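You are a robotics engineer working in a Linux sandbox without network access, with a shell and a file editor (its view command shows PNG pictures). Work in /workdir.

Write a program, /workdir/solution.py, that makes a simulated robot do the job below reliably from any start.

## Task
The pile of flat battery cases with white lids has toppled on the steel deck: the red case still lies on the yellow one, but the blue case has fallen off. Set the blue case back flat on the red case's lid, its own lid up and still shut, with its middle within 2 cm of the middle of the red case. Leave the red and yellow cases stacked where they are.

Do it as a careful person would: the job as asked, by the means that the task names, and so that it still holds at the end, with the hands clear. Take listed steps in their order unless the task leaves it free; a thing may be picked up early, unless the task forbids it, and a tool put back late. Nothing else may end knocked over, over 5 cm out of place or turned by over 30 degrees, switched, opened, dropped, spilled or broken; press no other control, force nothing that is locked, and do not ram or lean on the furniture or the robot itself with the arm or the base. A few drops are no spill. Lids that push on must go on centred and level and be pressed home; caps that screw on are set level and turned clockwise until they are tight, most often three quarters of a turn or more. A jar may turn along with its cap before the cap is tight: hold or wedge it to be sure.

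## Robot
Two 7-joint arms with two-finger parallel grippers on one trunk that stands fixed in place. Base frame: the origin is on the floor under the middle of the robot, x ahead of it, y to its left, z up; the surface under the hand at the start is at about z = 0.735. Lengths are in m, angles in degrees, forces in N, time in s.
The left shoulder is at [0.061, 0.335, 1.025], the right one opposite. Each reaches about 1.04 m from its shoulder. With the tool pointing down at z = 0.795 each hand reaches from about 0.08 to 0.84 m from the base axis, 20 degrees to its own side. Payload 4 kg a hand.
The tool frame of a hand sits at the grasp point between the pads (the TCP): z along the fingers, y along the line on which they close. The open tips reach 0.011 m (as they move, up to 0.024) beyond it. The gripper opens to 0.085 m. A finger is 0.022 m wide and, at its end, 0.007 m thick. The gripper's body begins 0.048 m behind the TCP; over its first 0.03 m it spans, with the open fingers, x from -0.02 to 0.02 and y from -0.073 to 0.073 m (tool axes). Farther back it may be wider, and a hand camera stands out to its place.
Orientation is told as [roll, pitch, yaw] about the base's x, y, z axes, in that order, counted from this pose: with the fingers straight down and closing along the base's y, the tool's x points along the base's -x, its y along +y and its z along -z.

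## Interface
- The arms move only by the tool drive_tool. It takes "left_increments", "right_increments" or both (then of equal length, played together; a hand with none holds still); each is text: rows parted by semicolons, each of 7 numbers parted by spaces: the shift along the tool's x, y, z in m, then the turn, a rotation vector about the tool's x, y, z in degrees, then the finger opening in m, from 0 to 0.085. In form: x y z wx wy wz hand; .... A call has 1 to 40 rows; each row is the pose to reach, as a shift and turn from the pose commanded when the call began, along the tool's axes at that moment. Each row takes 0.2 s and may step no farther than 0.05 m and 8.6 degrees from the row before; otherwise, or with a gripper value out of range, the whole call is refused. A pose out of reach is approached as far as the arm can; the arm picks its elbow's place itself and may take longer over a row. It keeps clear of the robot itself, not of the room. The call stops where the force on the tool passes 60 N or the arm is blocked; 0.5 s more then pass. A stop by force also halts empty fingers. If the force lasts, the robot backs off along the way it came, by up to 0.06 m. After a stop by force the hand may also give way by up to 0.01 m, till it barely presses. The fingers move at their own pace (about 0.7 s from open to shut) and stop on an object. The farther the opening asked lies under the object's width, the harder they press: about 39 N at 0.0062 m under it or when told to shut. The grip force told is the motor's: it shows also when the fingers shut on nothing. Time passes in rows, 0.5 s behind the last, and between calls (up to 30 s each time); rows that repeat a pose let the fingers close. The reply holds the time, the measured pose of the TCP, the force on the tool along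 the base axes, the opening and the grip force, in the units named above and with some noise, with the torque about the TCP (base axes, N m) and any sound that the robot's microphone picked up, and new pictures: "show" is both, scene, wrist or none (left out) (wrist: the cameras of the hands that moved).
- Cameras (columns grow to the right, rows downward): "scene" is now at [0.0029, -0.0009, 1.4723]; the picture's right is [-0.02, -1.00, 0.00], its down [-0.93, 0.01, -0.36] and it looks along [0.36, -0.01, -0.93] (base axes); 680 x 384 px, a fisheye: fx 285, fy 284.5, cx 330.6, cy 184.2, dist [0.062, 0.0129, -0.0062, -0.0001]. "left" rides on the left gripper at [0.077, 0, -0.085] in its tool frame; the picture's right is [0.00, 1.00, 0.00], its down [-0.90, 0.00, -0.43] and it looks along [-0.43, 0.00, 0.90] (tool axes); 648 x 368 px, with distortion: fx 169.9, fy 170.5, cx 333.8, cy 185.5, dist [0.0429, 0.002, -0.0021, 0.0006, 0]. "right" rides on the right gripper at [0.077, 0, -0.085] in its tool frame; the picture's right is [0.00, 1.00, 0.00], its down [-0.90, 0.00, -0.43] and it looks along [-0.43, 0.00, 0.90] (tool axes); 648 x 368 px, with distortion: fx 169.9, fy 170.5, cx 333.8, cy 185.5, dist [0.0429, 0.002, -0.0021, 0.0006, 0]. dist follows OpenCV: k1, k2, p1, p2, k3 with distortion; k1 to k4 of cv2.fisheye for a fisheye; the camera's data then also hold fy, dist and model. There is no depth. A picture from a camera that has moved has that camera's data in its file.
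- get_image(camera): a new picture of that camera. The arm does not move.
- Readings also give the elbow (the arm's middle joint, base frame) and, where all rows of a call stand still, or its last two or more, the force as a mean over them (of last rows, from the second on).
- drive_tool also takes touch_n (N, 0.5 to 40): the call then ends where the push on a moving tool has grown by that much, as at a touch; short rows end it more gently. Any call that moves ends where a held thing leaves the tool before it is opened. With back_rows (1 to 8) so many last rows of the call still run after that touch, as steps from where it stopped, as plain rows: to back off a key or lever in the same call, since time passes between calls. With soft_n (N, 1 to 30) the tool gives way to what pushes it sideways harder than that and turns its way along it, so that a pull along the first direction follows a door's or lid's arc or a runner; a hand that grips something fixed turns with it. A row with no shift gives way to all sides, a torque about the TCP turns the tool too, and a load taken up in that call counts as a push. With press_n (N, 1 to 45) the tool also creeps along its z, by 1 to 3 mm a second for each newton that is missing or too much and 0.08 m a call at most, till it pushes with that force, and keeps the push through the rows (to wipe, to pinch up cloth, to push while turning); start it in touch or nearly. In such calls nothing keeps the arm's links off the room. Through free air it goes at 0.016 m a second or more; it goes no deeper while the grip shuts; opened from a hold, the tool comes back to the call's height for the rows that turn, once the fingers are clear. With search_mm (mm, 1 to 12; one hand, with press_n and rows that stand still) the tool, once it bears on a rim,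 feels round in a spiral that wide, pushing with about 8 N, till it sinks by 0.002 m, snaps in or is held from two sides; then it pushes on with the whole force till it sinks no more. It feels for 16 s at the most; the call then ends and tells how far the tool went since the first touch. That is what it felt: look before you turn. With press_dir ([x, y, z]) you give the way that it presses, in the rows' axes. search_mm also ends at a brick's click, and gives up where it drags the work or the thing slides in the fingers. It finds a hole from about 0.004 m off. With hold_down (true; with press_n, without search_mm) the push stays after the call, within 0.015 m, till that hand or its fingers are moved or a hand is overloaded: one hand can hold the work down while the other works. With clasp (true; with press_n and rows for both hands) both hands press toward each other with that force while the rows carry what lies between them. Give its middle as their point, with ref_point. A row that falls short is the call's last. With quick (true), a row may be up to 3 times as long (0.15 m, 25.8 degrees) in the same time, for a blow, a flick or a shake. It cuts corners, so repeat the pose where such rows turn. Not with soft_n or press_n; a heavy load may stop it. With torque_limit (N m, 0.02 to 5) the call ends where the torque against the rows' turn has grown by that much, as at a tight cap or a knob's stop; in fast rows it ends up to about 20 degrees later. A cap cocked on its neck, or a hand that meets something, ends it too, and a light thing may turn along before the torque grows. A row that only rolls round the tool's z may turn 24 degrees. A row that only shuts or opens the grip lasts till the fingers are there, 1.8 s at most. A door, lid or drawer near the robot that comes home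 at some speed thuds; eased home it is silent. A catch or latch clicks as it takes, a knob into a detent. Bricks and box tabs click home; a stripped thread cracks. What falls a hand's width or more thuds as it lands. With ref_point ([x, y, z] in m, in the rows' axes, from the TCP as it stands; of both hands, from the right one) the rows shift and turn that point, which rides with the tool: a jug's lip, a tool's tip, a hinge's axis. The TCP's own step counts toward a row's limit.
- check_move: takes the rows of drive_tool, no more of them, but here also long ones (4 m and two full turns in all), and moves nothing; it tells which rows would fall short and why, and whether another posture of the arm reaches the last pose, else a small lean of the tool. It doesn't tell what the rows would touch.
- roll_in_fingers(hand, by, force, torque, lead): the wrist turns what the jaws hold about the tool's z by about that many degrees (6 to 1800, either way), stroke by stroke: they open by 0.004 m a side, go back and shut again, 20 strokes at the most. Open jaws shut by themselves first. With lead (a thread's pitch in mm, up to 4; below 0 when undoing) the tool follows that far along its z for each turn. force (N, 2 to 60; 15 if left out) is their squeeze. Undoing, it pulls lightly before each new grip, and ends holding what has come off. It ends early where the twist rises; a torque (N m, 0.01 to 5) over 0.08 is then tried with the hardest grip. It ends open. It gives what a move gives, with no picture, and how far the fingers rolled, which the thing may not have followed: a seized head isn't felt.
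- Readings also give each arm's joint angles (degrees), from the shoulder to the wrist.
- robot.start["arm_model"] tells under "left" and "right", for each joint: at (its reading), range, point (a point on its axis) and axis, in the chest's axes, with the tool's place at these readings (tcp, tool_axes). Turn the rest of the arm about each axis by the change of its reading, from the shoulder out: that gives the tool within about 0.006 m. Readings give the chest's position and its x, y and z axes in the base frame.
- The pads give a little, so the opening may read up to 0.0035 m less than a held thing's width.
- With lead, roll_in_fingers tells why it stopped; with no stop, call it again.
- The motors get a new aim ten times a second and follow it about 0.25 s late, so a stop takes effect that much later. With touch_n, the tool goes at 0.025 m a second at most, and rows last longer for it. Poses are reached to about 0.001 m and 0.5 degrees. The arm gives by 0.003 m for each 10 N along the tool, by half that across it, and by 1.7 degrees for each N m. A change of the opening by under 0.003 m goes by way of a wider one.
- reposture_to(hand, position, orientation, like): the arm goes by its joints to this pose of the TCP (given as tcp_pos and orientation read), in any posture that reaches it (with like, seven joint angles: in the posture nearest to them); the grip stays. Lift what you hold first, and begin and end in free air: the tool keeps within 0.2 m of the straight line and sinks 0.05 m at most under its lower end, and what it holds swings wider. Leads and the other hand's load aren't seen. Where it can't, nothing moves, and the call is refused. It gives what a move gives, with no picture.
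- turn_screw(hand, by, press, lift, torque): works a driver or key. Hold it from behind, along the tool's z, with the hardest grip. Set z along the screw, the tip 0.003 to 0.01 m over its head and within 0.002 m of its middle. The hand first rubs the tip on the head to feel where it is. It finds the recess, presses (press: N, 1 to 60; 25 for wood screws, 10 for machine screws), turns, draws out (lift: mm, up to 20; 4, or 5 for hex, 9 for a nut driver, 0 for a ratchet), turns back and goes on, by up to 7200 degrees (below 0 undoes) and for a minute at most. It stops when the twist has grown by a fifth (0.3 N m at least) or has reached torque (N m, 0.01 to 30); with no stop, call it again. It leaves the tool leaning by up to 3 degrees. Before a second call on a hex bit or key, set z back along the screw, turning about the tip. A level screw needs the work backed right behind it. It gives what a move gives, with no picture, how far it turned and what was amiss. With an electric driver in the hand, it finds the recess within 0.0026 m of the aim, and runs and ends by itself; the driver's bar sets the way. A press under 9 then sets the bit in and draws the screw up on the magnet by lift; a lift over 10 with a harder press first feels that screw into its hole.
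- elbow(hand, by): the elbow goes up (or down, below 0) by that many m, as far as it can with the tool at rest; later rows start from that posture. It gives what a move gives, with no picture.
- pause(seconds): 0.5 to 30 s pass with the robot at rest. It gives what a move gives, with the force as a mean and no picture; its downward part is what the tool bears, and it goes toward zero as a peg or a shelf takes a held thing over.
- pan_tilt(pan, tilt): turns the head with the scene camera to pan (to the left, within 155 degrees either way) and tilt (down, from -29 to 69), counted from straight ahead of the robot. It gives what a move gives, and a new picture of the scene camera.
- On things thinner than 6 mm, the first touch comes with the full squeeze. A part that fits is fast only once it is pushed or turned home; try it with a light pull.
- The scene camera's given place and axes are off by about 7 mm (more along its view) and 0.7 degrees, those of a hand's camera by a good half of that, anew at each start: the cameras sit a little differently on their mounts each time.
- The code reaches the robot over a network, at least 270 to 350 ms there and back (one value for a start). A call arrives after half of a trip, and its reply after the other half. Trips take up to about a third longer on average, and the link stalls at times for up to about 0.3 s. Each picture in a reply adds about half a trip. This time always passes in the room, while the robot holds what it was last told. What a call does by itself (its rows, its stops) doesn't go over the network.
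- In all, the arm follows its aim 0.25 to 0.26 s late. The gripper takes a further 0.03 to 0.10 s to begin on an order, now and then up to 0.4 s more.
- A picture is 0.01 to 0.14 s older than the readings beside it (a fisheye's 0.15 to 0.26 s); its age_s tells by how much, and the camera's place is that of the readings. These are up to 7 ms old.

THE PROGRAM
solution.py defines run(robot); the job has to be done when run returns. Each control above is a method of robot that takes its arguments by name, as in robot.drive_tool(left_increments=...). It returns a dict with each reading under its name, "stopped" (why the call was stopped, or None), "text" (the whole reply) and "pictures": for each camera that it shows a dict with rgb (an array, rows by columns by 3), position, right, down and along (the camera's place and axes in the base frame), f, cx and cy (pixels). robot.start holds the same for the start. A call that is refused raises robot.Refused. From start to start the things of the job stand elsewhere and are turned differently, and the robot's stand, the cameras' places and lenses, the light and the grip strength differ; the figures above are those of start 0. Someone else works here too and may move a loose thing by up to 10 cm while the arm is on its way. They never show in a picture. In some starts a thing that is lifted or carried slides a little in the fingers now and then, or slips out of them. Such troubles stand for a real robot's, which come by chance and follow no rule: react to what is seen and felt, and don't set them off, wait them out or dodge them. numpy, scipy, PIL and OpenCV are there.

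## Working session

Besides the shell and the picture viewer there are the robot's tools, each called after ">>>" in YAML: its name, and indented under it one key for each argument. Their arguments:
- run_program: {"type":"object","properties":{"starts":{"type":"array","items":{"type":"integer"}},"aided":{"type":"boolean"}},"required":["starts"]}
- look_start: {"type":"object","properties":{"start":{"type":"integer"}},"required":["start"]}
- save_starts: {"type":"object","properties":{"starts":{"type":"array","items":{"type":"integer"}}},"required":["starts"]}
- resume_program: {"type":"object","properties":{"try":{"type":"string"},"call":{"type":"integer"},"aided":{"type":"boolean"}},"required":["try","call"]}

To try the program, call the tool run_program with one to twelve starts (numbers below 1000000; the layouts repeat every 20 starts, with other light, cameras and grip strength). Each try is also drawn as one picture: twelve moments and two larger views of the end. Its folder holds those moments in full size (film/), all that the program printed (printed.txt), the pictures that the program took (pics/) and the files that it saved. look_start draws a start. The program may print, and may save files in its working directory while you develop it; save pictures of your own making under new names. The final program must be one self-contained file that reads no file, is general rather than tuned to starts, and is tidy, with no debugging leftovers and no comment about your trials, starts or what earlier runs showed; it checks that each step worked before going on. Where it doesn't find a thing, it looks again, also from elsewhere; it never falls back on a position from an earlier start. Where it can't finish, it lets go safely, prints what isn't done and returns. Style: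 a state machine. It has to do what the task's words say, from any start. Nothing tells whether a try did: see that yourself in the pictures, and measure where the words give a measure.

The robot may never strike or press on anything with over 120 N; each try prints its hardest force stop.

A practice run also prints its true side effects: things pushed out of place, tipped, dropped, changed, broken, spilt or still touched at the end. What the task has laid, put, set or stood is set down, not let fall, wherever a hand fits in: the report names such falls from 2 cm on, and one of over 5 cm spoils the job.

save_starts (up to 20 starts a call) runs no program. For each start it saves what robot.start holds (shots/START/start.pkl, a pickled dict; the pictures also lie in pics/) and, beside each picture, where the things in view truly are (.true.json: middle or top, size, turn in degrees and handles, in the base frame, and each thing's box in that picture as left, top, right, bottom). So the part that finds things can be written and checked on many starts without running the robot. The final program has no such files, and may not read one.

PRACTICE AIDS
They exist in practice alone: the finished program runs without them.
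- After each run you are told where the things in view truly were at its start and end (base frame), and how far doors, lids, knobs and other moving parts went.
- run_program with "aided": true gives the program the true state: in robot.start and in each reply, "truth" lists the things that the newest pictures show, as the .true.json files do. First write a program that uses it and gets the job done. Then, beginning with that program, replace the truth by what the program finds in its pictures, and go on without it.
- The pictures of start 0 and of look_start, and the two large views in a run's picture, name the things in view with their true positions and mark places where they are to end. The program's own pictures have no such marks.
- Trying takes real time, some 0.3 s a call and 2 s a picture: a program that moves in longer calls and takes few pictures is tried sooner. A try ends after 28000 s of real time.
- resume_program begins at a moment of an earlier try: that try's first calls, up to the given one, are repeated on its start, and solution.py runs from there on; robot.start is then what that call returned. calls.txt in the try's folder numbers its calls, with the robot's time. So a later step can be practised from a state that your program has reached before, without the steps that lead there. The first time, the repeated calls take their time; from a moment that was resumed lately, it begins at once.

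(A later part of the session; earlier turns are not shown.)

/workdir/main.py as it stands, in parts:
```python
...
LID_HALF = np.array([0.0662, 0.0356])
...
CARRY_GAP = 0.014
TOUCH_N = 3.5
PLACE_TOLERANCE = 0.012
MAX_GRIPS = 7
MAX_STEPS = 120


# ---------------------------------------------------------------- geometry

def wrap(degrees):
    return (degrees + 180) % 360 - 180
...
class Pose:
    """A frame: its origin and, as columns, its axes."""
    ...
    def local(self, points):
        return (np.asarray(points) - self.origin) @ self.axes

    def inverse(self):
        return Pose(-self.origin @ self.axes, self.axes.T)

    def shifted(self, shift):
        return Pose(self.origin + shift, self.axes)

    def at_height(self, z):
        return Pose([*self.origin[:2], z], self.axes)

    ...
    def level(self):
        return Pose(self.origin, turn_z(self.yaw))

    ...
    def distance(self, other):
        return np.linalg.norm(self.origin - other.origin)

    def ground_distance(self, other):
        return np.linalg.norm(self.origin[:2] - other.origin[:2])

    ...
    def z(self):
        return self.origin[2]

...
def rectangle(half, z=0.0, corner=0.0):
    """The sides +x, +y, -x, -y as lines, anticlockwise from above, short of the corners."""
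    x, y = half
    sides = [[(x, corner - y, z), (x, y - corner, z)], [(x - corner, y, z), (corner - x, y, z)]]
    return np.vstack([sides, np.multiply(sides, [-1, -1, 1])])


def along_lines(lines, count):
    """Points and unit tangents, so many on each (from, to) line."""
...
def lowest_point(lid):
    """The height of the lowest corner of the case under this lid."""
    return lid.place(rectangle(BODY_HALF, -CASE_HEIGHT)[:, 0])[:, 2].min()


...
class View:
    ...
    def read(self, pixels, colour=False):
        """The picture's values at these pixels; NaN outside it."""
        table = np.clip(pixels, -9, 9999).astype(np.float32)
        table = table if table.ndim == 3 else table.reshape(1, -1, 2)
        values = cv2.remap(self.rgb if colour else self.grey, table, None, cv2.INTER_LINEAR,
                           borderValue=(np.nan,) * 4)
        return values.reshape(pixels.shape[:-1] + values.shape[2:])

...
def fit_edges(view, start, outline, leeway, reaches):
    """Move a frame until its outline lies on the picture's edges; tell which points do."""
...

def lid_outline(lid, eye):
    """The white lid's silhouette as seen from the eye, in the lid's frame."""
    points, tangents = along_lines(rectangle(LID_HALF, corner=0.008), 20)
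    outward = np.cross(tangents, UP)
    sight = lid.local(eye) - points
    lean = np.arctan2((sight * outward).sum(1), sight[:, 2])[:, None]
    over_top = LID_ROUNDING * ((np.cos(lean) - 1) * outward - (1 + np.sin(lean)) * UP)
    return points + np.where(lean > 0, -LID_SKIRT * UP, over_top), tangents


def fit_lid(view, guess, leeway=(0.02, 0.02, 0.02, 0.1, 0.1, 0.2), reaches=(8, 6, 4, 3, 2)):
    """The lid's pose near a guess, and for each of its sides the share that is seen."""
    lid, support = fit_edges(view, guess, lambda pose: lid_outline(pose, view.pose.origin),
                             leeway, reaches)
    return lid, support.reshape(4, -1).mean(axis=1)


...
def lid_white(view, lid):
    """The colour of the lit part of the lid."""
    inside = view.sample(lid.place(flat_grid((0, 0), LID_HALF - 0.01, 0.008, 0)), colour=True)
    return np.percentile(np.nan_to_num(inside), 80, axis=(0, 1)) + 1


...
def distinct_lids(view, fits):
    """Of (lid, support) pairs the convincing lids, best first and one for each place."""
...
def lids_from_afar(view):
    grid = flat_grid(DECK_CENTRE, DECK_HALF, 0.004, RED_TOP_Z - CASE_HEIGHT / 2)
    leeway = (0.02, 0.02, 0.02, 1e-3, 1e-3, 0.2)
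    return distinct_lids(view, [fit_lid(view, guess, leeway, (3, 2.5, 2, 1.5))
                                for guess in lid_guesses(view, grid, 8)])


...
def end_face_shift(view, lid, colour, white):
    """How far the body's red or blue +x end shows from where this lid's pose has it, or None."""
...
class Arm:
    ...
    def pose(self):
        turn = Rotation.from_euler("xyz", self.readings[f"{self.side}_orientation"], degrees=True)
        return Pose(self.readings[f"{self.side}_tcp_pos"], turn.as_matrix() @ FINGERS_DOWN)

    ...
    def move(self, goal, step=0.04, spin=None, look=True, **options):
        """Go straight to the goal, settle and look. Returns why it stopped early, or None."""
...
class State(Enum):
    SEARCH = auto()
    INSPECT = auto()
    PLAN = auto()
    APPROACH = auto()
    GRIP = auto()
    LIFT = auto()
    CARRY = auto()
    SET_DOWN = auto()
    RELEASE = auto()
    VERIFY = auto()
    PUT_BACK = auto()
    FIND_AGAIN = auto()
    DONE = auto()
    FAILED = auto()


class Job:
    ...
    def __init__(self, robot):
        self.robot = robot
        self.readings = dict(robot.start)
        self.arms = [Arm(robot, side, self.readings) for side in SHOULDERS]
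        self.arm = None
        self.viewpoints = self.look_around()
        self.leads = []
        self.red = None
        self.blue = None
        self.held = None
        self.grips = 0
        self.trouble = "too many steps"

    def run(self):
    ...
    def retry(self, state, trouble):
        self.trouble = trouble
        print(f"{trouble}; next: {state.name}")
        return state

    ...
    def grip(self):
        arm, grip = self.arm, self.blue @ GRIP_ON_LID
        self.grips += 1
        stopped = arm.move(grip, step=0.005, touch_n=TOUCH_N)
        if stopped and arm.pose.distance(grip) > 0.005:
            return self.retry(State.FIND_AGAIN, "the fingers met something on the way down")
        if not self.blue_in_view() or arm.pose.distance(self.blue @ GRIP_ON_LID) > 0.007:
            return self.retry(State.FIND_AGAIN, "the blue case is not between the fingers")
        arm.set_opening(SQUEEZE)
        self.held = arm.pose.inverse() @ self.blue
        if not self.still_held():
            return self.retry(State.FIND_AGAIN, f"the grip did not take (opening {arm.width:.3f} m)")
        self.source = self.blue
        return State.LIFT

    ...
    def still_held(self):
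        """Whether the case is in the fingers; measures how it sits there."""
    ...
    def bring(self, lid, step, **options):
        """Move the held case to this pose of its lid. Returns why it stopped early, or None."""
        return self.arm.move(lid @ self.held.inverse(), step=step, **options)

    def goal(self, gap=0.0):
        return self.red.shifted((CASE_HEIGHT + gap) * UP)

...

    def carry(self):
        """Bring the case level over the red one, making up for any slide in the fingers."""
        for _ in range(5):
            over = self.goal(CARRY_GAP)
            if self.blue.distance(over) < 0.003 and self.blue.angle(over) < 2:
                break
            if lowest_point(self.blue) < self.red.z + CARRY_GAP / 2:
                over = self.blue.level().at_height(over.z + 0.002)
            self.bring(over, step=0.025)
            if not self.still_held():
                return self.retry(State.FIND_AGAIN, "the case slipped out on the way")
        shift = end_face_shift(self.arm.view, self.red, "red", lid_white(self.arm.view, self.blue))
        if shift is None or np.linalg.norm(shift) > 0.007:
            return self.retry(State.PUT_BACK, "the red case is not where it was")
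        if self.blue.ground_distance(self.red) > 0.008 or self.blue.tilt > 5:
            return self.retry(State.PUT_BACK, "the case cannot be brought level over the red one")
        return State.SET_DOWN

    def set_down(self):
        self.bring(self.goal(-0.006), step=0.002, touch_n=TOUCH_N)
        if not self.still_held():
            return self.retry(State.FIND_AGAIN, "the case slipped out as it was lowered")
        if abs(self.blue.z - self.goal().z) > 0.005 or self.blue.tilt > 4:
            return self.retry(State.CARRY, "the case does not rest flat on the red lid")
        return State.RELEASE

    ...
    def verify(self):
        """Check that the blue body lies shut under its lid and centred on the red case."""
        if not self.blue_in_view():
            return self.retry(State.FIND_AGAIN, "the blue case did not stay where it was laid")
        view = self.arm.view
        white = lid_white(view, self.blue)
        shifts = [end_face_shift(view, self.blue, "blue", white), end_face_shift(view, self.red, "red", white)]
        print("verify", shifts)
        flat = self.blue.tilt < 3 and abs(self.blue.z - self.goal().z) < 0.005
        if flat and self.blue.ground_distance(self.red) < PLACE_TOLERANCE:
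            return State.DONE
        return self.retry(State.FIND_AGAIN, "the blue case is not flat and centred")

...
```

```bash
cd /workdir && cat logwrap.py && cat runs/004_start15/trace.txt | head -60 && ls runs/004_start15 runs/004_start15/pics | head -120
```

```text
import pickle as _pk
class _Log:
    def __init__(s, r):
        s._r=r; s.start=r.start; s.Refused=r.Refused; s.log=[('start',{},r.start)]
    def __getattr__(s, n):
        f=getattr(s._r,n)
        def g(**k):
            o=f(**k); s.log.append((n,k,o)); return o
        return g
def _fmt(p): return None if p is None else f"{np.round(p.origin,4).tolist()} y{p.yaw:.1f} t{p.tilt:.1f}"
_trace=[]
def _wrap(name):
    f=getattr(Job,name)
    def g(self):
        r=f(self)
        _trace.append(f"#{len(self.robot.log)-1} {self.readings['clock']} {name}->{r.name} {self.arm and self.arm.side} red {_fmt(self.red)} blue {_fmt(self.blue)} held {_fmt(self.held)} pad {self.arm and round(float(self.arm.pad_match),2)} stop={self.readings['stopped']}")
        return r
    setattr(Job,name,g)
for _s in State:
    if hasattr(Job,_s.name.lower()): _wrap(_s.name.lower())
_run=run
def run(robot):
    L=_Log(robot)
    try: _run(L)
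    finally:
        _pk.dump(L.log,open('log.pkl','wb')); open('trace.txt','w').write('\n'.join(_trace)+'\n')
#2 5.5 search->INSPECT right red None blue None held None pad 1.0 stop=None
#3 9.4 inspect->INSPECT right red [0.337, 0.0918, 0.7963] y89.4 t0.0 blue None held None pad 1.0 stop=None
#4 12.9 inspect->PLAN right red [0.337, 0.0918, 0.7963] y89.4 t0.0 blue [0.3415, -0.1288, 0.7655] y129.7 t0.0 held None pad 1.0 stop=None
#7 12.9 plan->APPROACH right red [0.337, 0.0918, 0.7963] y89.4 t0.0 blue [0.3415, -0.1288, 0.7655] y129.7 t0.0 held None pad 1.0 stop=None
#9 19.3 approach->GRIP right red [0.337, 0.0918, 0.7963] y89.4 t0.0 blue [0.3426, -0.1307, 0.7639] y129.5 t0.0 held None pad 1.0 stop=None
#11 24.4 grip->LIFT right red [0.337, 0.0918, 0.7963] y89.4 t0.0 blue [0.3419, -0.1284, 0.7636] y129.0 t1.5 held [-0.0349, 0.0005, -0.0095] y0.5 t1.8 pad 1.0 stop=None
#13 29.2 lift->CARRY right red [0.337, 0.0918, 0.7963] y89.4 t0.0 blue [0.3439, -0.1362, 0.8423] y128.9 t1.0 held [-0.0388, 0.0002, -0.0096] y0.6 t1.2 pad 1.0 stop=None
#15 35.0 carry->PUT_BACK right red [0.337, 0.0918, 0.7963] y89.4 t0.0 blue [0.3366, 0.0925, 0.8401] y89.5 t0.5 held [-0.0344, 0.0005, -0.0096] y0.6 t1.5 pad 1.0 stop=None
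#20 50.0 put_back->INSPECT right red None blue None held None pad 1.0 stop=None
#22 55.0 inspect->INSPECT right red [0.3371, 0.0917, 0.7962] y89.6 t0.0 blue None held None pad 1.0 stop=None
#23 58.5 inspect->PLAN right red [0.3371, 0.0917, 0.7962] y89.6 t0.0 blue [0.3415, -0.1282, 0.7654] y129.4 t0.0 held None pad 1.0 stop=None
#24 58.5 plan->APPROACH right red [0.3371, 0.0917, 0.7962] y-90.4 t0.0 blue [0.3415, -0.1282, 0.7654] y-50.6 t0.0 held None pad 1.0 stop=None
#27 69.9 approach->GRIP right red [0.3371, 0.0917, 0.7962] y-90.4 t0.0 blue [0.3443, -0.131, 0.7643] y-50.5 t0.0 held None pad 1.0 stop=None
#29 75.1 grip->LIFT right red [0.3371, 0.0917, 0.7962] y-90.4 t0.0 blue [0.344, -0.1304, 0.764] y-50.1 t0.8 held [-0.0377, -0.0, -0.01] y0.0 t0.7 pad 1.0 stop=None
#31 80.0 lift->CARRY right red [0.3371, 0.0917, 0.7962] y-90.4 t0.0 blue [0.3435, -0.1349, 0.8398] y-50.2 t0.8 held [-0.0375, 0.0003, -0.0098] y-0.0 t0.7 pad 1.0 stop=None
#32 83.6 carry->PUT_BACK right red [0.3371, 0.0917, 0.7962] y-90.4 t0.0 blue [0.3384, 0.0922, 0.8428] y-90.6 t0.3 held [-0.0377, -0.0001, -0.0101] y0.0 t0.4 pad 1.0 stop=None
#37 98.3 put_back->INSPECT right red None blue None held None pad 1.0 stop=None
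#39 105.6 inspect->INSPECT right red [0.3368, 0.092, 0.7961] y89.3 t0.0 blue None held None pad 1.0 stop=None
#40 109.0 inspect->PLAN right red [0.3368, 0.092, 0.7961] y89.3 t0.0 blue [0.3429, -0.1285, 0.7652] y130.3 t0.0 held None pad 1.0 stop=None
#41 109.0 plan->APPROACH right red [0.3368, 0.092, 0.7961] y-90.7 t0.0 blue [0.3429, -0.1285, 0.7652] y-49.7 t0.0 held None pad 1.0 stop=None
#44 120.4 approach->GRIP right red [0.3368, 0.092, 0.7961] y-90.7 t0.0 blue [0.3455, -0.1309, 0.7641] y-49.6 t0.0 held None pad 1.0 stop=None
#46 125.4 grip->LIFT right red [0.3368, 0.092, 0.7961] y-90.7 t0.0 blue [0.3457, -0.1304, 0.7636] y-49.3 t0.7 held [-0.0377, 0.0003, -0.0089] y-0.3 t0.4 pad 1.0 stop=None
#48 130.1 lift->CARRY right red [0.3368, 0.092, 0.7961] y-90.7 t0.0 blue [0.3468, -0.1348, 0.8409] y-49.3 t0.9 held [-0.0377, 0.0001, -0.0087] y-0.3 t0.4 pad 1.0 stop=None
#49 133.6 carry->PUT_BACK right red [0.3368, 0.092, 0.7961] y-90.7 t0.0 blue [0.3371, 0.0929, 0.8408] y-90.7 t0.7 held [-0.0378, -0.0, -0.0092] y-0.3 t0.2 pad 1.0 stop=None
#54 148.0 put_back->INSPECT right red None blue None held None pad 1.0 stop=None
#56 155.3 inspect->INSPECT right red [0.3367, 0.0913, 0.7961] y89.5 t0.0 blue None held None pad 1.0 stop=None
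#57 158.6 inspect->PLAN right red [0.3367, 0.0913, 0.7961] y89.5 t0.0 blue [0.3438, -0.1275, 0.7652] y130.5 t0.0 held None pad 1.0 stop=None
#60 158.6 plan->APPROACH right red [0.3367, 0.0913, 0.7961] y89.5 t0.0 blue [0.3438, -0.1275, 0.7652] y130.5 t0.0 held None pad 1.0 stop=None
#63 166.6 approach->GRIP right red [0.3367, 0.0913, 0.7961] y89.5 t0.0 blue [0.3452, -0.1295, 0.7629] y129.8 t0.0 held None pad 1.0 stop=None
#65 171.6 grip->LIFT right red [0.3367, 0.0913, 0.7961] y89.5 t0.0 blue [0.3467, -0.1309, 0.764] y129.9 t0.5 held [-0.0385, 0.0003, -0.0104] y-0.0 t0.5 pad 1.0 stop=None
#67 176.3 lift->CARRY right red [0.3367, 0.0913, 0.7961] y89.5 t0.0 blue [0.3449, -0.1347, 0.8412] y129.7 t3.4 held [-0.0369, -0.0008, -0.01] y0.2 t3.5 pad 1.0 stop=None
#69 181.8 carry->PUT_BACK right red [0.3367, 0.0913, 0.7961] y89.5 t0.0 blue [0.3363, 0.0904, 0.8406] y89.5 t0.6 held [-0.0382, 0.0006, -0.0107] y0.1 t0.5 pad 1.0 stop=None
#74 196.7 put_back->INSPECT right red None blue None held None pad 1.0 stop=None
#76 201.7 inspect->INSPECT right red [0.3369, 0.0916, 0.7962] y89.4 t0.0 blue None held None pad 1.0 stop=None
#77 205.0 inspect->PLAN right red [0.3369, 0.0916, 0.7962] y89.4 t0.0 blue [0.3438, -0.1276, 0.765] y130.7 t0.0 held None pad 1.0 stop=None
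#78 205.0 plan->APPROACH right red [0.3369, 0.0916, 0.7962] y-90.6 t0.0 blue [0.3438, -0.1276, 0.765] y-49.3 t0.0 held None pad 1.0 stop=None
#81 216.0 approach->GRIP right red [0.3369, 0.0916, 0.7962] y-90.6 t0.0 blue [0.3463, -0.13, 0.7638] y-48.9 t0.0 held None pad 1.0 stop=None
#83 221.1 grip->LIFT right red [0.3369, 0.0916, 0.7962] y-90.6 t0.0 blue [0.3458, -0.1292, 0.7639] y-48.5 t0.7 held [-0.0377, 0.0001, -0.0097] y-0.5 t0.9 pad 1.0 stop=None
#85 226.0 lift->CARRY right red [0.3369, 0.0916, 0.7962] y-90.6 t0.0 blue [0.3454, -0.1335, 0.8416] y-48.8 t0.5 held [-0.0377, 0.0005, -0.01] y-0.3 t0.5 pad 1.0 stop=None
#86 229.5 carry->PUT_BACK right red [0.3369, 0.0916, 0.7962] y-90.6 t0.0 blue [0.3355, 0.0916, 0.8386] y-90.0 t0.4 held [-0.0377, 0.0003, -0.0097] y-0.5 t0.3 pad 1.0 stop=None
#92 245.9 put_back->INSPECT right red None blue None held None pad 1.0 stop=None
#94 253.2 inspect->INSPECT right red [0.337, 0.0916, 0.7961] y89.5 t0.0 blue None held None pad 1.0 stop=None
#95 256.5 inspect->PLAN right red [0.337, 0.0916, 0.7961] y89.5 t0.0 blue [0.3437, -0.1276, 0.7652] y131.5 t0.0 held None pad 1.0 stop=None
#98 256.5 plan->APPROACH right red [0.337, 0.0916, 0.7961] y89.5 t0.0 blue [0.3437, -0.1276, 0.7652] y131.5 t0.0 held None pad 1.0 stop=None
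#101 264.4 approach->GRIP right red [0.337, 0.0916, 0.7961] y89.5 t0.0 blue [0.3451, -0.1293, 0.7634] y130.9 t0.0 held None pad 1.0 stop=None
#103 270.0 grip->LIFT right red [0.337, 0.0916, 0.7961] y89.5 t0.0 blue [0.3441, -0.1269, 0.7638] y131.1 t1.5 held [-0.0344, 0.0015, -0.0109] y-0.4 t1.6 pad 1.0 stop=None
#105 274.7 lift->CARRY right red [0.337, 0.0916, 0.7961] y89.5 t0.0 blue [0.3455, -0.1309, 0.8418] y131.0 t5.6 held [-0.0347, 0.0022, -0.0107] y-0.3 t5.5 pad 1.0 stop=None
#107 280.3 carry->PUT_BACK right red [0.337, 0.0916, 0.7961] y89.5 t0.0 blue [0.3367, 0.0921, 0.8395] y89.4 t0.2 held [-0.0341, 0.001, -0.0107] y-0.2 t1.1 pad 1.0 stop=None
#112 295.0 put_back->INSPECT right red None blue None held None pad 1.0 stop=None
#114 299.9 inspect->INSPECT right red [0.3369, 0.0918, 0.7961] y89.4 t0.0 blue None held None pad 1.0 stop=None
#115 303.2 inspect->PLAN right red [0.3369, 0.0918, 0.7961] y89.4 t0.0 blue [0.3443, -0.1274, 0.7654] y131.6 t0.0 held None pad 1.0 stop=None
#116 303.2 plan->APPROACH right red [0.3369, 0.0918, 0.7961] y-90.6 t0.0 blue [0.3443, -0.1274, 0.7654] y-48.4 t0.0 held None pad 1.0 stop=None
#119 314.2 approach->GRIP right red [0.3369, 0.0918, 0.7961] y-90.6 t0.0 blue [0.3472, -0.1299, 0.764] y-48.3 t0.0 held None pad 1.0 stop=None
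#121 319.7 grip->LIFT right red [0.3369, 0.0918, 0.7961] y-90.6 t0.0 blue [0.3468, -0.1293, 0.764] y-48.2 t0.6 held [-0.0382, -0.0002, -0.0094] y0.1 t0.6 pad 1.0 stop=None
#123 324.4 lift->CARRY right red [0.3369, 0.0918, 0.7961] y-90.6 t0.0 blue [0.3466, -0.1342, 0.8409] y-48.3 t0.2 held [-0.038, -0.0, -0.0094] y0.2 t0.1 pad 1.0 stop=None
#124 328.0 carry->PUT_BACK right red [0.3369, 0.0918, 0.7961] y-90.6 t0.0 blue [0.3381, 0.0917, 0.8392] y-90.4 t0.6 held [-0.0379, -0.0001, -0.009] y0.0 t0.6 pad 1.0 stop=None
#129 342.8 put_back->INSPECT right red None blue None held None pad 1.0 stop=None
#131 350.2 inspect->INSPECT right red [0.337, 0.0917, 0.7963] y89.5 t0.0 blue None held None pad 1.0 stop=None
#132 353.5 inspect->PLAN right red [0.337, 0.0917, 0.7963] y89.5 t0.0 blue [0.3441, -0.1274, 0.7655] y132.0 t0.0 held None pad 1.0 stop=None
#132 353.5 plan->FAILED right red [0.337, 0.0917, 0.7963] y89.5 t0.0 blue [0.3441, -0.1274, 0.7655] y132.0 t0.0 held None pad 1.0 stop=None
runs/004_start15:
calls.txt
film
film.png
log.pkl
pics
printed.txt
solution.py
trace.txt

runs/004_start15/pics:
000_left.json
000_left.png
000_right.json
000_right.png
000_scene.json
000_scene.png
001_scene.json
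001_scene.png
002_left.json
002_left.png
003_right.json
003_right.png
005_right.json
005_right.png
010_right.json
010_right.png
011_right.json
011_right.png
012_right.json
012_right.png
014_right.json
014_right.png
015_right.json
015_right.png
016_right.json
016_right.png
018_right.json
018_right.png
019_right.json
019_right.png
021_right.json
021_right.png
022_right.json
022_right.png
023_right.json
023_right.png
025_right.json
025_right.png
026_right.json
026_right.png
029_right.json
029_right.png
030_right.json
030_right.png
033_right.json
033_right.png
035_right.json
035_right.png
036_right.json
036_right.png
037_right.json
037_right.png
039_right.json
039_right.png
040_right.json
040_right.png
041_right.json
041_right.png
043_right.json
043_right.png
044_right.json
044_right.png
046_right.json
046_right.png
047_right.json
047_right.png
049_right.json
049_right.png
050_right.json
050_right.png
053_right.json
053_right.png
054_right.json
054_right.png
057_right.json
057_right.png
059_right.json
059_right.png
060_right.json
060_right.png
061_right.json
061_right.png
063_right.json
063_right.png
064_right.json
064_right.png
065_right.json
065_right.png
066_right.json
066_right.png
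068_right.json
068_right.png
069_right.json
069_right.png
070_right.json
070_right.png
072_right.json
072_right.png
073_right.json
073_right.png
075_right.json
075_right.png
077_right.json
077_right.png
081_right.json
081_right.png
082_right.json
082_right.png
084_right.json
```

```bash
cd /workdir && sed -n 345,432p main.py; cat mont.py; sed -n 1,40p runs/004_start15/calls.txt | cut -c1-160
```

```text
    The view's pose and the result are in the tool's frame. Also tells how well the pads matched.
    """
    x, y, z = PAD_HALF_WIDTH, OPEN / 2, TIP_REACH
    lines = np.array([[(-x, y, z - 0.03), (-x, y, z - 0.006)],
                      [(0.006 - x, y, z), (x - 0.004, y, z)],
                      [(x, y + 0.002, z), (x, y + PAD_THICKNESS - 0.001, z)]])
    points, tangents = along_lines(np.vstack([lines, lines[:, ::-1] * [1, -1, 1]]), 12)
    shifts = np.mgrid[-10:11:1.0, -10:11:1.0, -21:22:1.5].reshape(3, -1).T / 1000 @ view.pose.axes.T
    pixels, across = view.project(points + shifts[:, None]), 1.5 * view.leftward(points, tangents)
    outside, inside = view.read(pixels + across), view.read(pixels - across)
    best = shifts[np.argmax(np.nan_to_num((outside - inside) / (outside + 20)).mean(axis=1))]
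    pads, support = fit_edges(view, Pose(best), lambda _: (points, tangents),
                              [0.005] * 3 + [1e-4] * 3, (2.5, 2, 2))
    return -pads.origin, support.reshape(2, -1).mean(axis=1).min()


# ---------------------------------------------------------------- the arms

class Arm:
    """One arm with its gripper and camera. Both arms share the newest readings."""

    def __init__(self, robot, side, readings):
        self.robot, self.side, self.readings = robot, side, readings
        self.opening = OPEN
        self.wrist_sign = np.sign(robot.start["arm_model"][side]["axis"][6][2])
        self.pad_pictures = []
        self.camera_error, self.pad_match = np.zeros(3), 0.0
        self.view = self.take_view(robot.start["pictures"][side])

    @property
    def pose(self):
        turn = Rotation.from_euler("xyz", self.readings[f"{self.side}_orientation"], degrees=True)
        return Pose(self.readings[f"{self.side}_tcp_pos"], turn.as_matrix() @ FINGERS_DOWN)

    @property
    def width(self):
        return self.readings[f"{self.side}_grip_width"]

    def take_view(self, picture):
        """The picture with its camera's place corrected; averaging blurs all but the fingers."""
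        if self.width > OPEN - 0.001 and self.pad_match < 0.9:
            self.pad_pictures.append(picture["rgb"])
            pads = View({**picture, "rgb": np.mean(self.pad_pictures, axis=0)})
            pads.pose = self.pose.inverse() @ pads.pose
            error, match = mount_error(pads)
            if match > max(self.pad_match, 0.6):
                self.camera_error, self.pad_match = error, match
        view = View(picture)
        view.pose = view.pose.shifted(self.pose.axes @ self.camera_error)
        return view

    def span(self, pose):
        return np.linalg.norm(pose.origin[:2] - SHOULDERS[self.side])

    def wrist_change(self, start, goal):
        """About how far the last joint turns between two poses, going the short way round."""
        (x0, y0), (x1, y1) = (pose.origin[:2] - SHOULDERS[self.side] for pose in (start, goal))
        swing = np.degrees(np.arctan2(y1, x1) - np.arctan2(y0, x0))
        return self.wrist_sign * (wrap(goal.yaw - start.yaw) - swing)

    def wrist_angle(self, goal):
        return self.readings[f"{self.side}_joint angles"][6] + self.wrist_change(self.pose, goal)

    def spin_to(self, goal):
        """The turn about the vertical to the goal, the way round that the last joint allows."""
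        angle = self.wrist_angle(goal)
        return wrap(goal.yaw - self.pose.yaw) + self.wrist_sign * (wrap(angle) - angle)

    def rows(self, path):
        steps = [self.pose.inverse() @ pose for pose in path]
        rows = [[*step.origin, *Rotation.from_matrix(step.axes).as_rotvec(degrees=True), self.opening]
                for step in steps]
        return {f"{self.side}_increments": ";".join(" ".join(f"{v:.5f}" for v in row) for row in rows)}

    def can_reach(self, first, *others):
        path = path_between(self.pose, first, 0.3, 60, self.spin_to(first))
        for goal in others:
            path += path_between(path[-1], goal, 0.3, 60)
        return "fall short" not in self.robot.check_move(**self.rows(path))["text"]

    def move(self, goal, step=0.04, spin=None, look=True, **options):
        """Go straight to the goal, settle and look. Returns why it stopped early, or None."""
        while True:
            start = self.pose
            path = path_between(start, goal, step, spin=spin)
            last = len(path) <= 20
            path = path[:20]
            shown = {"show": "wrist"} if look else {}
import sys,numpy as np
from PIL import Image,ImageDraw
out,cols=sys.argv[1],int(sys.argv[2]); fs=sys.argv[3:]
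ims=[Image.open(f).convert('RGB') for f in fs]
W=max(i.width for i in ims);H=max(i.height for i in ims)
M=Image.new('RGB',(W*cols,H*((len(ims)+cols-1)//cols)))
for k,(i,f) in enumerate(zip(ims,fs)):
    M.paste(i,(k%cols*W,k//cols*H)); ImageDraw.Draw(M).text((k%cols*W+3,k//cols*H+3),f[-40:],fill=(255,255,0))
M.save(out)
1 2.3 s pan_tilt
2 5.5 s drive_tool
3 9.4 s drive_tool
4 12.9 s drive_tool
5 14.3 s check_move
6 14.6 s check_move
7 15.1 s check_move
8 16.8 s drive_tool
9 19.3 s drive_tool
10 22.4 s drive_tool
11 24.4 s drive_tool
12 26.7 s drive_tool
13 29.2 s drive_tool
14 33.1 s drive_tool
15 35.0 s drive_tool
16 36.9 s drive_tool
17 40.3 s drive_tool
18 45.7 s drive_tool
19 47.7 s drive_tool
20 50.0 s drive_tool
21 52.5 s drive_tool
22 55.0 s drive_tool
23 58.5 s drive_tool
24 59.9 s check_move
25 65.2 s drive_tool
26 67.3 s drive_tool
27 69.9 s drive_tool
28 73.0 s drive_tool
29 75.1 s drive_tool
30 77.5 s drive_tool
31 80.0 s drive_tool
32 83.6 s drive_tool
33 85.4 s drive_tool
34 88.7 s drive_tool
35 94.2 s drive_tool
36 96.1 s drive_tool
37 98.3 s drive_tool
38 100.8 s drive_tool
39 105.6 s drive_tool
40 109.0 s drive_tool
```

```bash
cd /workdir && ls runs/004_start15/pics | head -40 | tr '\n' ' '; cat > dev/show.py <<'E'
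import sys,pickle,numpy as np
from PIL import Image,ImageDraw
# show.py out cols scale run:idx ...
out,cols,scale=sys.argv[1],int(sys.argv[2]),float(sys.argv[3])
ims=[]
cache={}
for a in sys.argv[4:]:
    r,i=a.split(':'); 
    if r not in cache: cache[r]=pickle.load(open(f'/workdir/runs/{r}/log.pkl','rb'))
    for j in i.split(','):
        p=cache[r][int(j)][2]['pictures']
        for k,v in p.items():
            im=Image.fromarray(v['rgb']); im=im.resize((int(im.width*scale),int(im.height*scale)),Image.LANCZOS)
            ImageDraw.Draw(im).text((3,3),f'{r}:{j} {k}',fill=(255,255,0)); ims.append(im)
W=max(i.width for i in ims);H=max(i.height for i in ims)
M=Image.new('RGB',(W*cols,H*((len(ims)+cols-1)//cols)))
for k,i in enumerate(ims): M.paste(i,(k%cols*W,k//cols*H))
M.save(out)
E
python3 dev/show.py /tmp/a.png 2 1.4 004_start15:15,32 004_start6:13,14
```

```text
000_left.json 000_left.png 000_right.json 000_right.png 000_scene.json 000_scene.png 001_scene.json 001_scene.png 002_left.json 002_left.png 003_right.json 003_right.png 005_right.json 005_right.png 010_right.json 010_right.png 011_right.json 011_right.png 012_right.json 012_right.png 014_right.json 014_right.png 015_right.json 015_right.png 016_right.json 016_right.png 018_right.json 018_right.png 019_right.json 019_right.png 021_right.json 021_right.png 022_right.json 022_right.png 023_right.json 023_right.png 025_right.json 025_right.png 026_right.json 026_right.png 
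```

View /tmp/a.png

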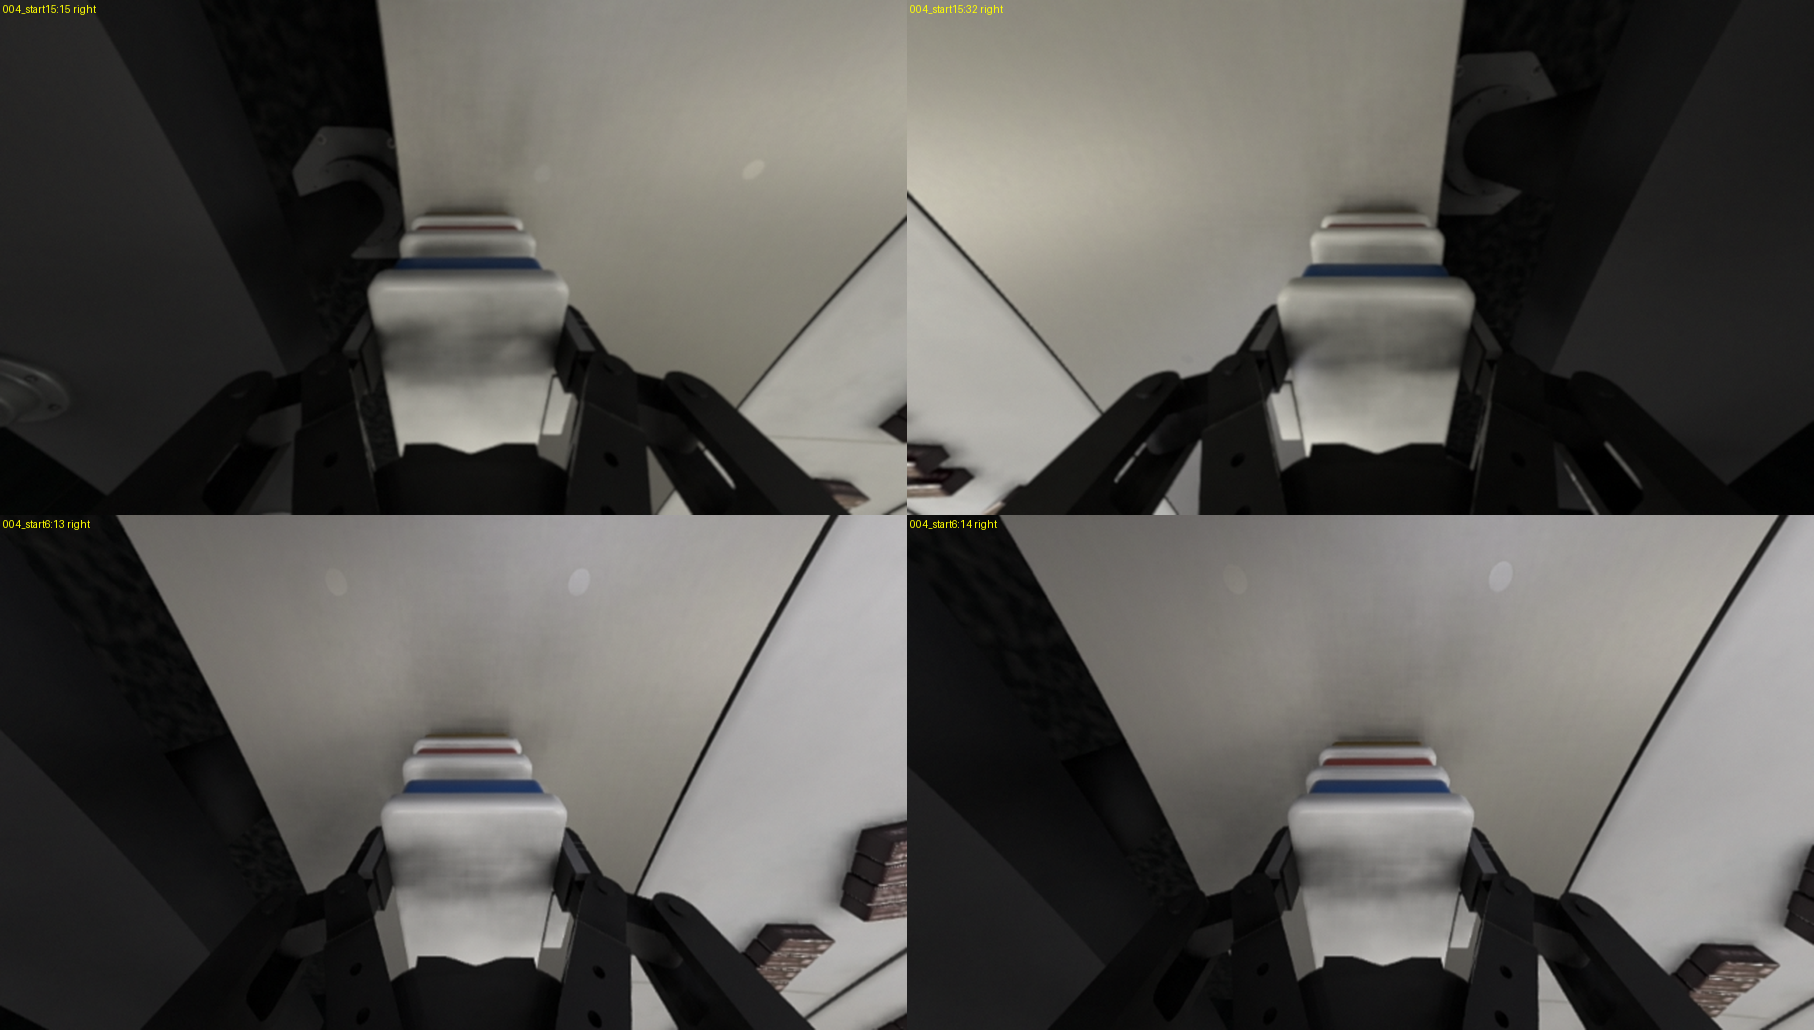

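```bash
cd /workdir && cp main.py dev/main_v1.py && python3 - <<'E'
s=open('main.py').read()
def rep(a,b,n=1):
    global s
    assert s.count(a)==n,(a,s.count(a))
    s=s.replace(a,b)
rep('''def lid_outline(lid, eye):
    """The white lid's silhouette as seen from the eye, in the lid's frame."""
    points, tangents = along_lines(rectangle(LID_HALF, corner=0.008), 20)
''','''def lid_outline(lid, eye, sides):
    """These sides of the white lid's silhouette as seen from the eye, in the lid's frame."""
    points, tangents = along_lines(sides, 20)
''')
rep('''def fit_lid(view, guess, leeway=(0.02, 0.02, 0.02, 0.1, 0.1, 0.2), reaches=(8, 6, 4, 3, 2)):
    """The lid's pose near a guess, and for each of its sides the share that is seen."""
    lid, support = fit_edges(view, guess, lambda pose: lid_outline(pose, view.pose.origin),
                             leeway, reaches)
    return lid, support.reshape(4, -1).mean(axis=1)
''','''def fit_lid(view, guess, leeway=FREE, reaches=(8, 6, 4, 3, 2), from_x=None):
    """The lid's pose near a guess, and for each side the share that is seen.

    With from_x, only the three sides of the part beyond that x count.
    """
    sides = rectangle(LID_HALF, corner=0.008)
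    if from_x is not None:
        sides = np.maximum(sides[[0, 1, 3]], [from_x, -1, -1])
    lid, support = fit_edges(view, guess, lambda pose: lid_outline(pose, view.pose.origin, sides),
                             leeway, reaches)
    return lid, support.reshape(len(sides), -1).mean(axis=1)
''')
rep('''    leeway = (0.02, 0.02, 0.02, 1e-3, 1e-3, 0.2)
    return distinct_lids(view, [fit_lid(view, guess, leeway, (3, 2.5, 2, 1.5))''','''    return distinct_lids(view, [fit_lid(view, guess, LEVEL, (3, 2.5, 2, 1.5))''')
rep('''MAX_STEPS = 120
''','''MAX_STEPS = 120

# How far a lid's pose may be from a guess: along (m) and about (rad) its x, y and z.
FREE = (0.02, 0.02, 0.02, 0.1, 0.1, 0.2)
LEVEL = (0.02, 0.02, 0.02, 1e-3, 1e-3, 0.2)
''')
rep('''TOUCH_N = 3.5
''','''SIGHT_OFFSET = 0.035
TOUCH_N = 3.5
''')
rep('''    SET_DOWN = auto()
''','''    ALIGN = auto()
    SET_DOWN = auto()
''')
rep('''        self.held = None
        self.grips = 0
''','''        self.held = None
        self.source = None
        self.grips = 0
''')
rep('''        self.held = arm.pose.inverse() @ self.blue
        if not self.still_held():
            return self.retry(State.FIND_AGAIN, f"the grip did not take (opening {arm.width:.3f} m)")
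        self.source = self.blue
''','''        self.source, self.held = self.blue, arm.pose.inverse() @ self.blue
        if not self.still_held():
            return self.retry(State.FIND_AGAIN, f"the grip did not take (opening {arm.width:.3f} m)")
''')
a=s.index('    def carry(self):'); b=s.index('    def set_down(self):')
s=s[:a]+'''    def hover(self, lid, tolerance):
        """Bring the case level to this pose, making up for any slide. False if it is lost."""
        for _ in range(5):
            if self.blue.distance(lid) < tolerance and self.blue.tilt < 4:
                break
            too_low = lowest_point(self.blue) < self.red.z + CARRY_GAP / 2
            self.bring(self.blue.level().at_height(lid.z + 0.002) if too_low else lid, step=0.025)
            if not self.still_held():
                return False
        return True

    def carry(self):
        """Stop a little short of the goal, where the red lid's end shows, and measure it again."""
        if not self.hover(self.goal(CARRY_GAP) @ Pose([-SIGHT_OFFSET, 0, 0]), 0.008):
            return self.retry(State.FIND_AGAIN, "the case slipped out on the way")
        lid, seen = fit_lid(self.arm.view, self.red, LEVEL, from_x=0.03)
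        print("sight", np.round(self.red.local(lid.origin) * 1000, 1), round(lid.yaw - self.red.yaw, 1), seen.round(2))
        return State.ALIGN

    def align(self):
        if not self.hover(self.goal(CARRY_GAP), 0.004):
            return self.retry(State.FIND_AGAIN, "the case slipped out over the pile")
        if self.blue.ground_distance(self.red) > 0.008 or self.blue.tilt > 6:
            return self.retry(State.PUT_BACK, "the case cannot be brought level over the red one")
        return State.SET_DOWN

'''+s[b:]
rep('''        view = self.arm.view
        white = lid_white(view, self.blue)
        shifts = [end_face_shift(view, self.blue, "blue", white), end_face_shift(view, self.red, "red", white)]
        print("verify", shifts)
''','''        white = lid_white(self.arm.view, self.blue)
        self.arm.move(self.arm.pose.shifted(0.05 * self.blue.axes[:, 0]), step=0.025)
        view = self.arm.view
        shifts = [end_face_shift(view, self.blue, "blue", white), end_face_shift(view, self.red, "red", white)]
        print("verify", [None if s is None else (1000 * s).round(1) for s in shifts])
''')
open('main.py','w').write(s)
E
cat main.py logwrap.py > solution.py; python3 -c "import ast;ast.parse(open('solution.py').read())"
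```

```text
(no output)
```

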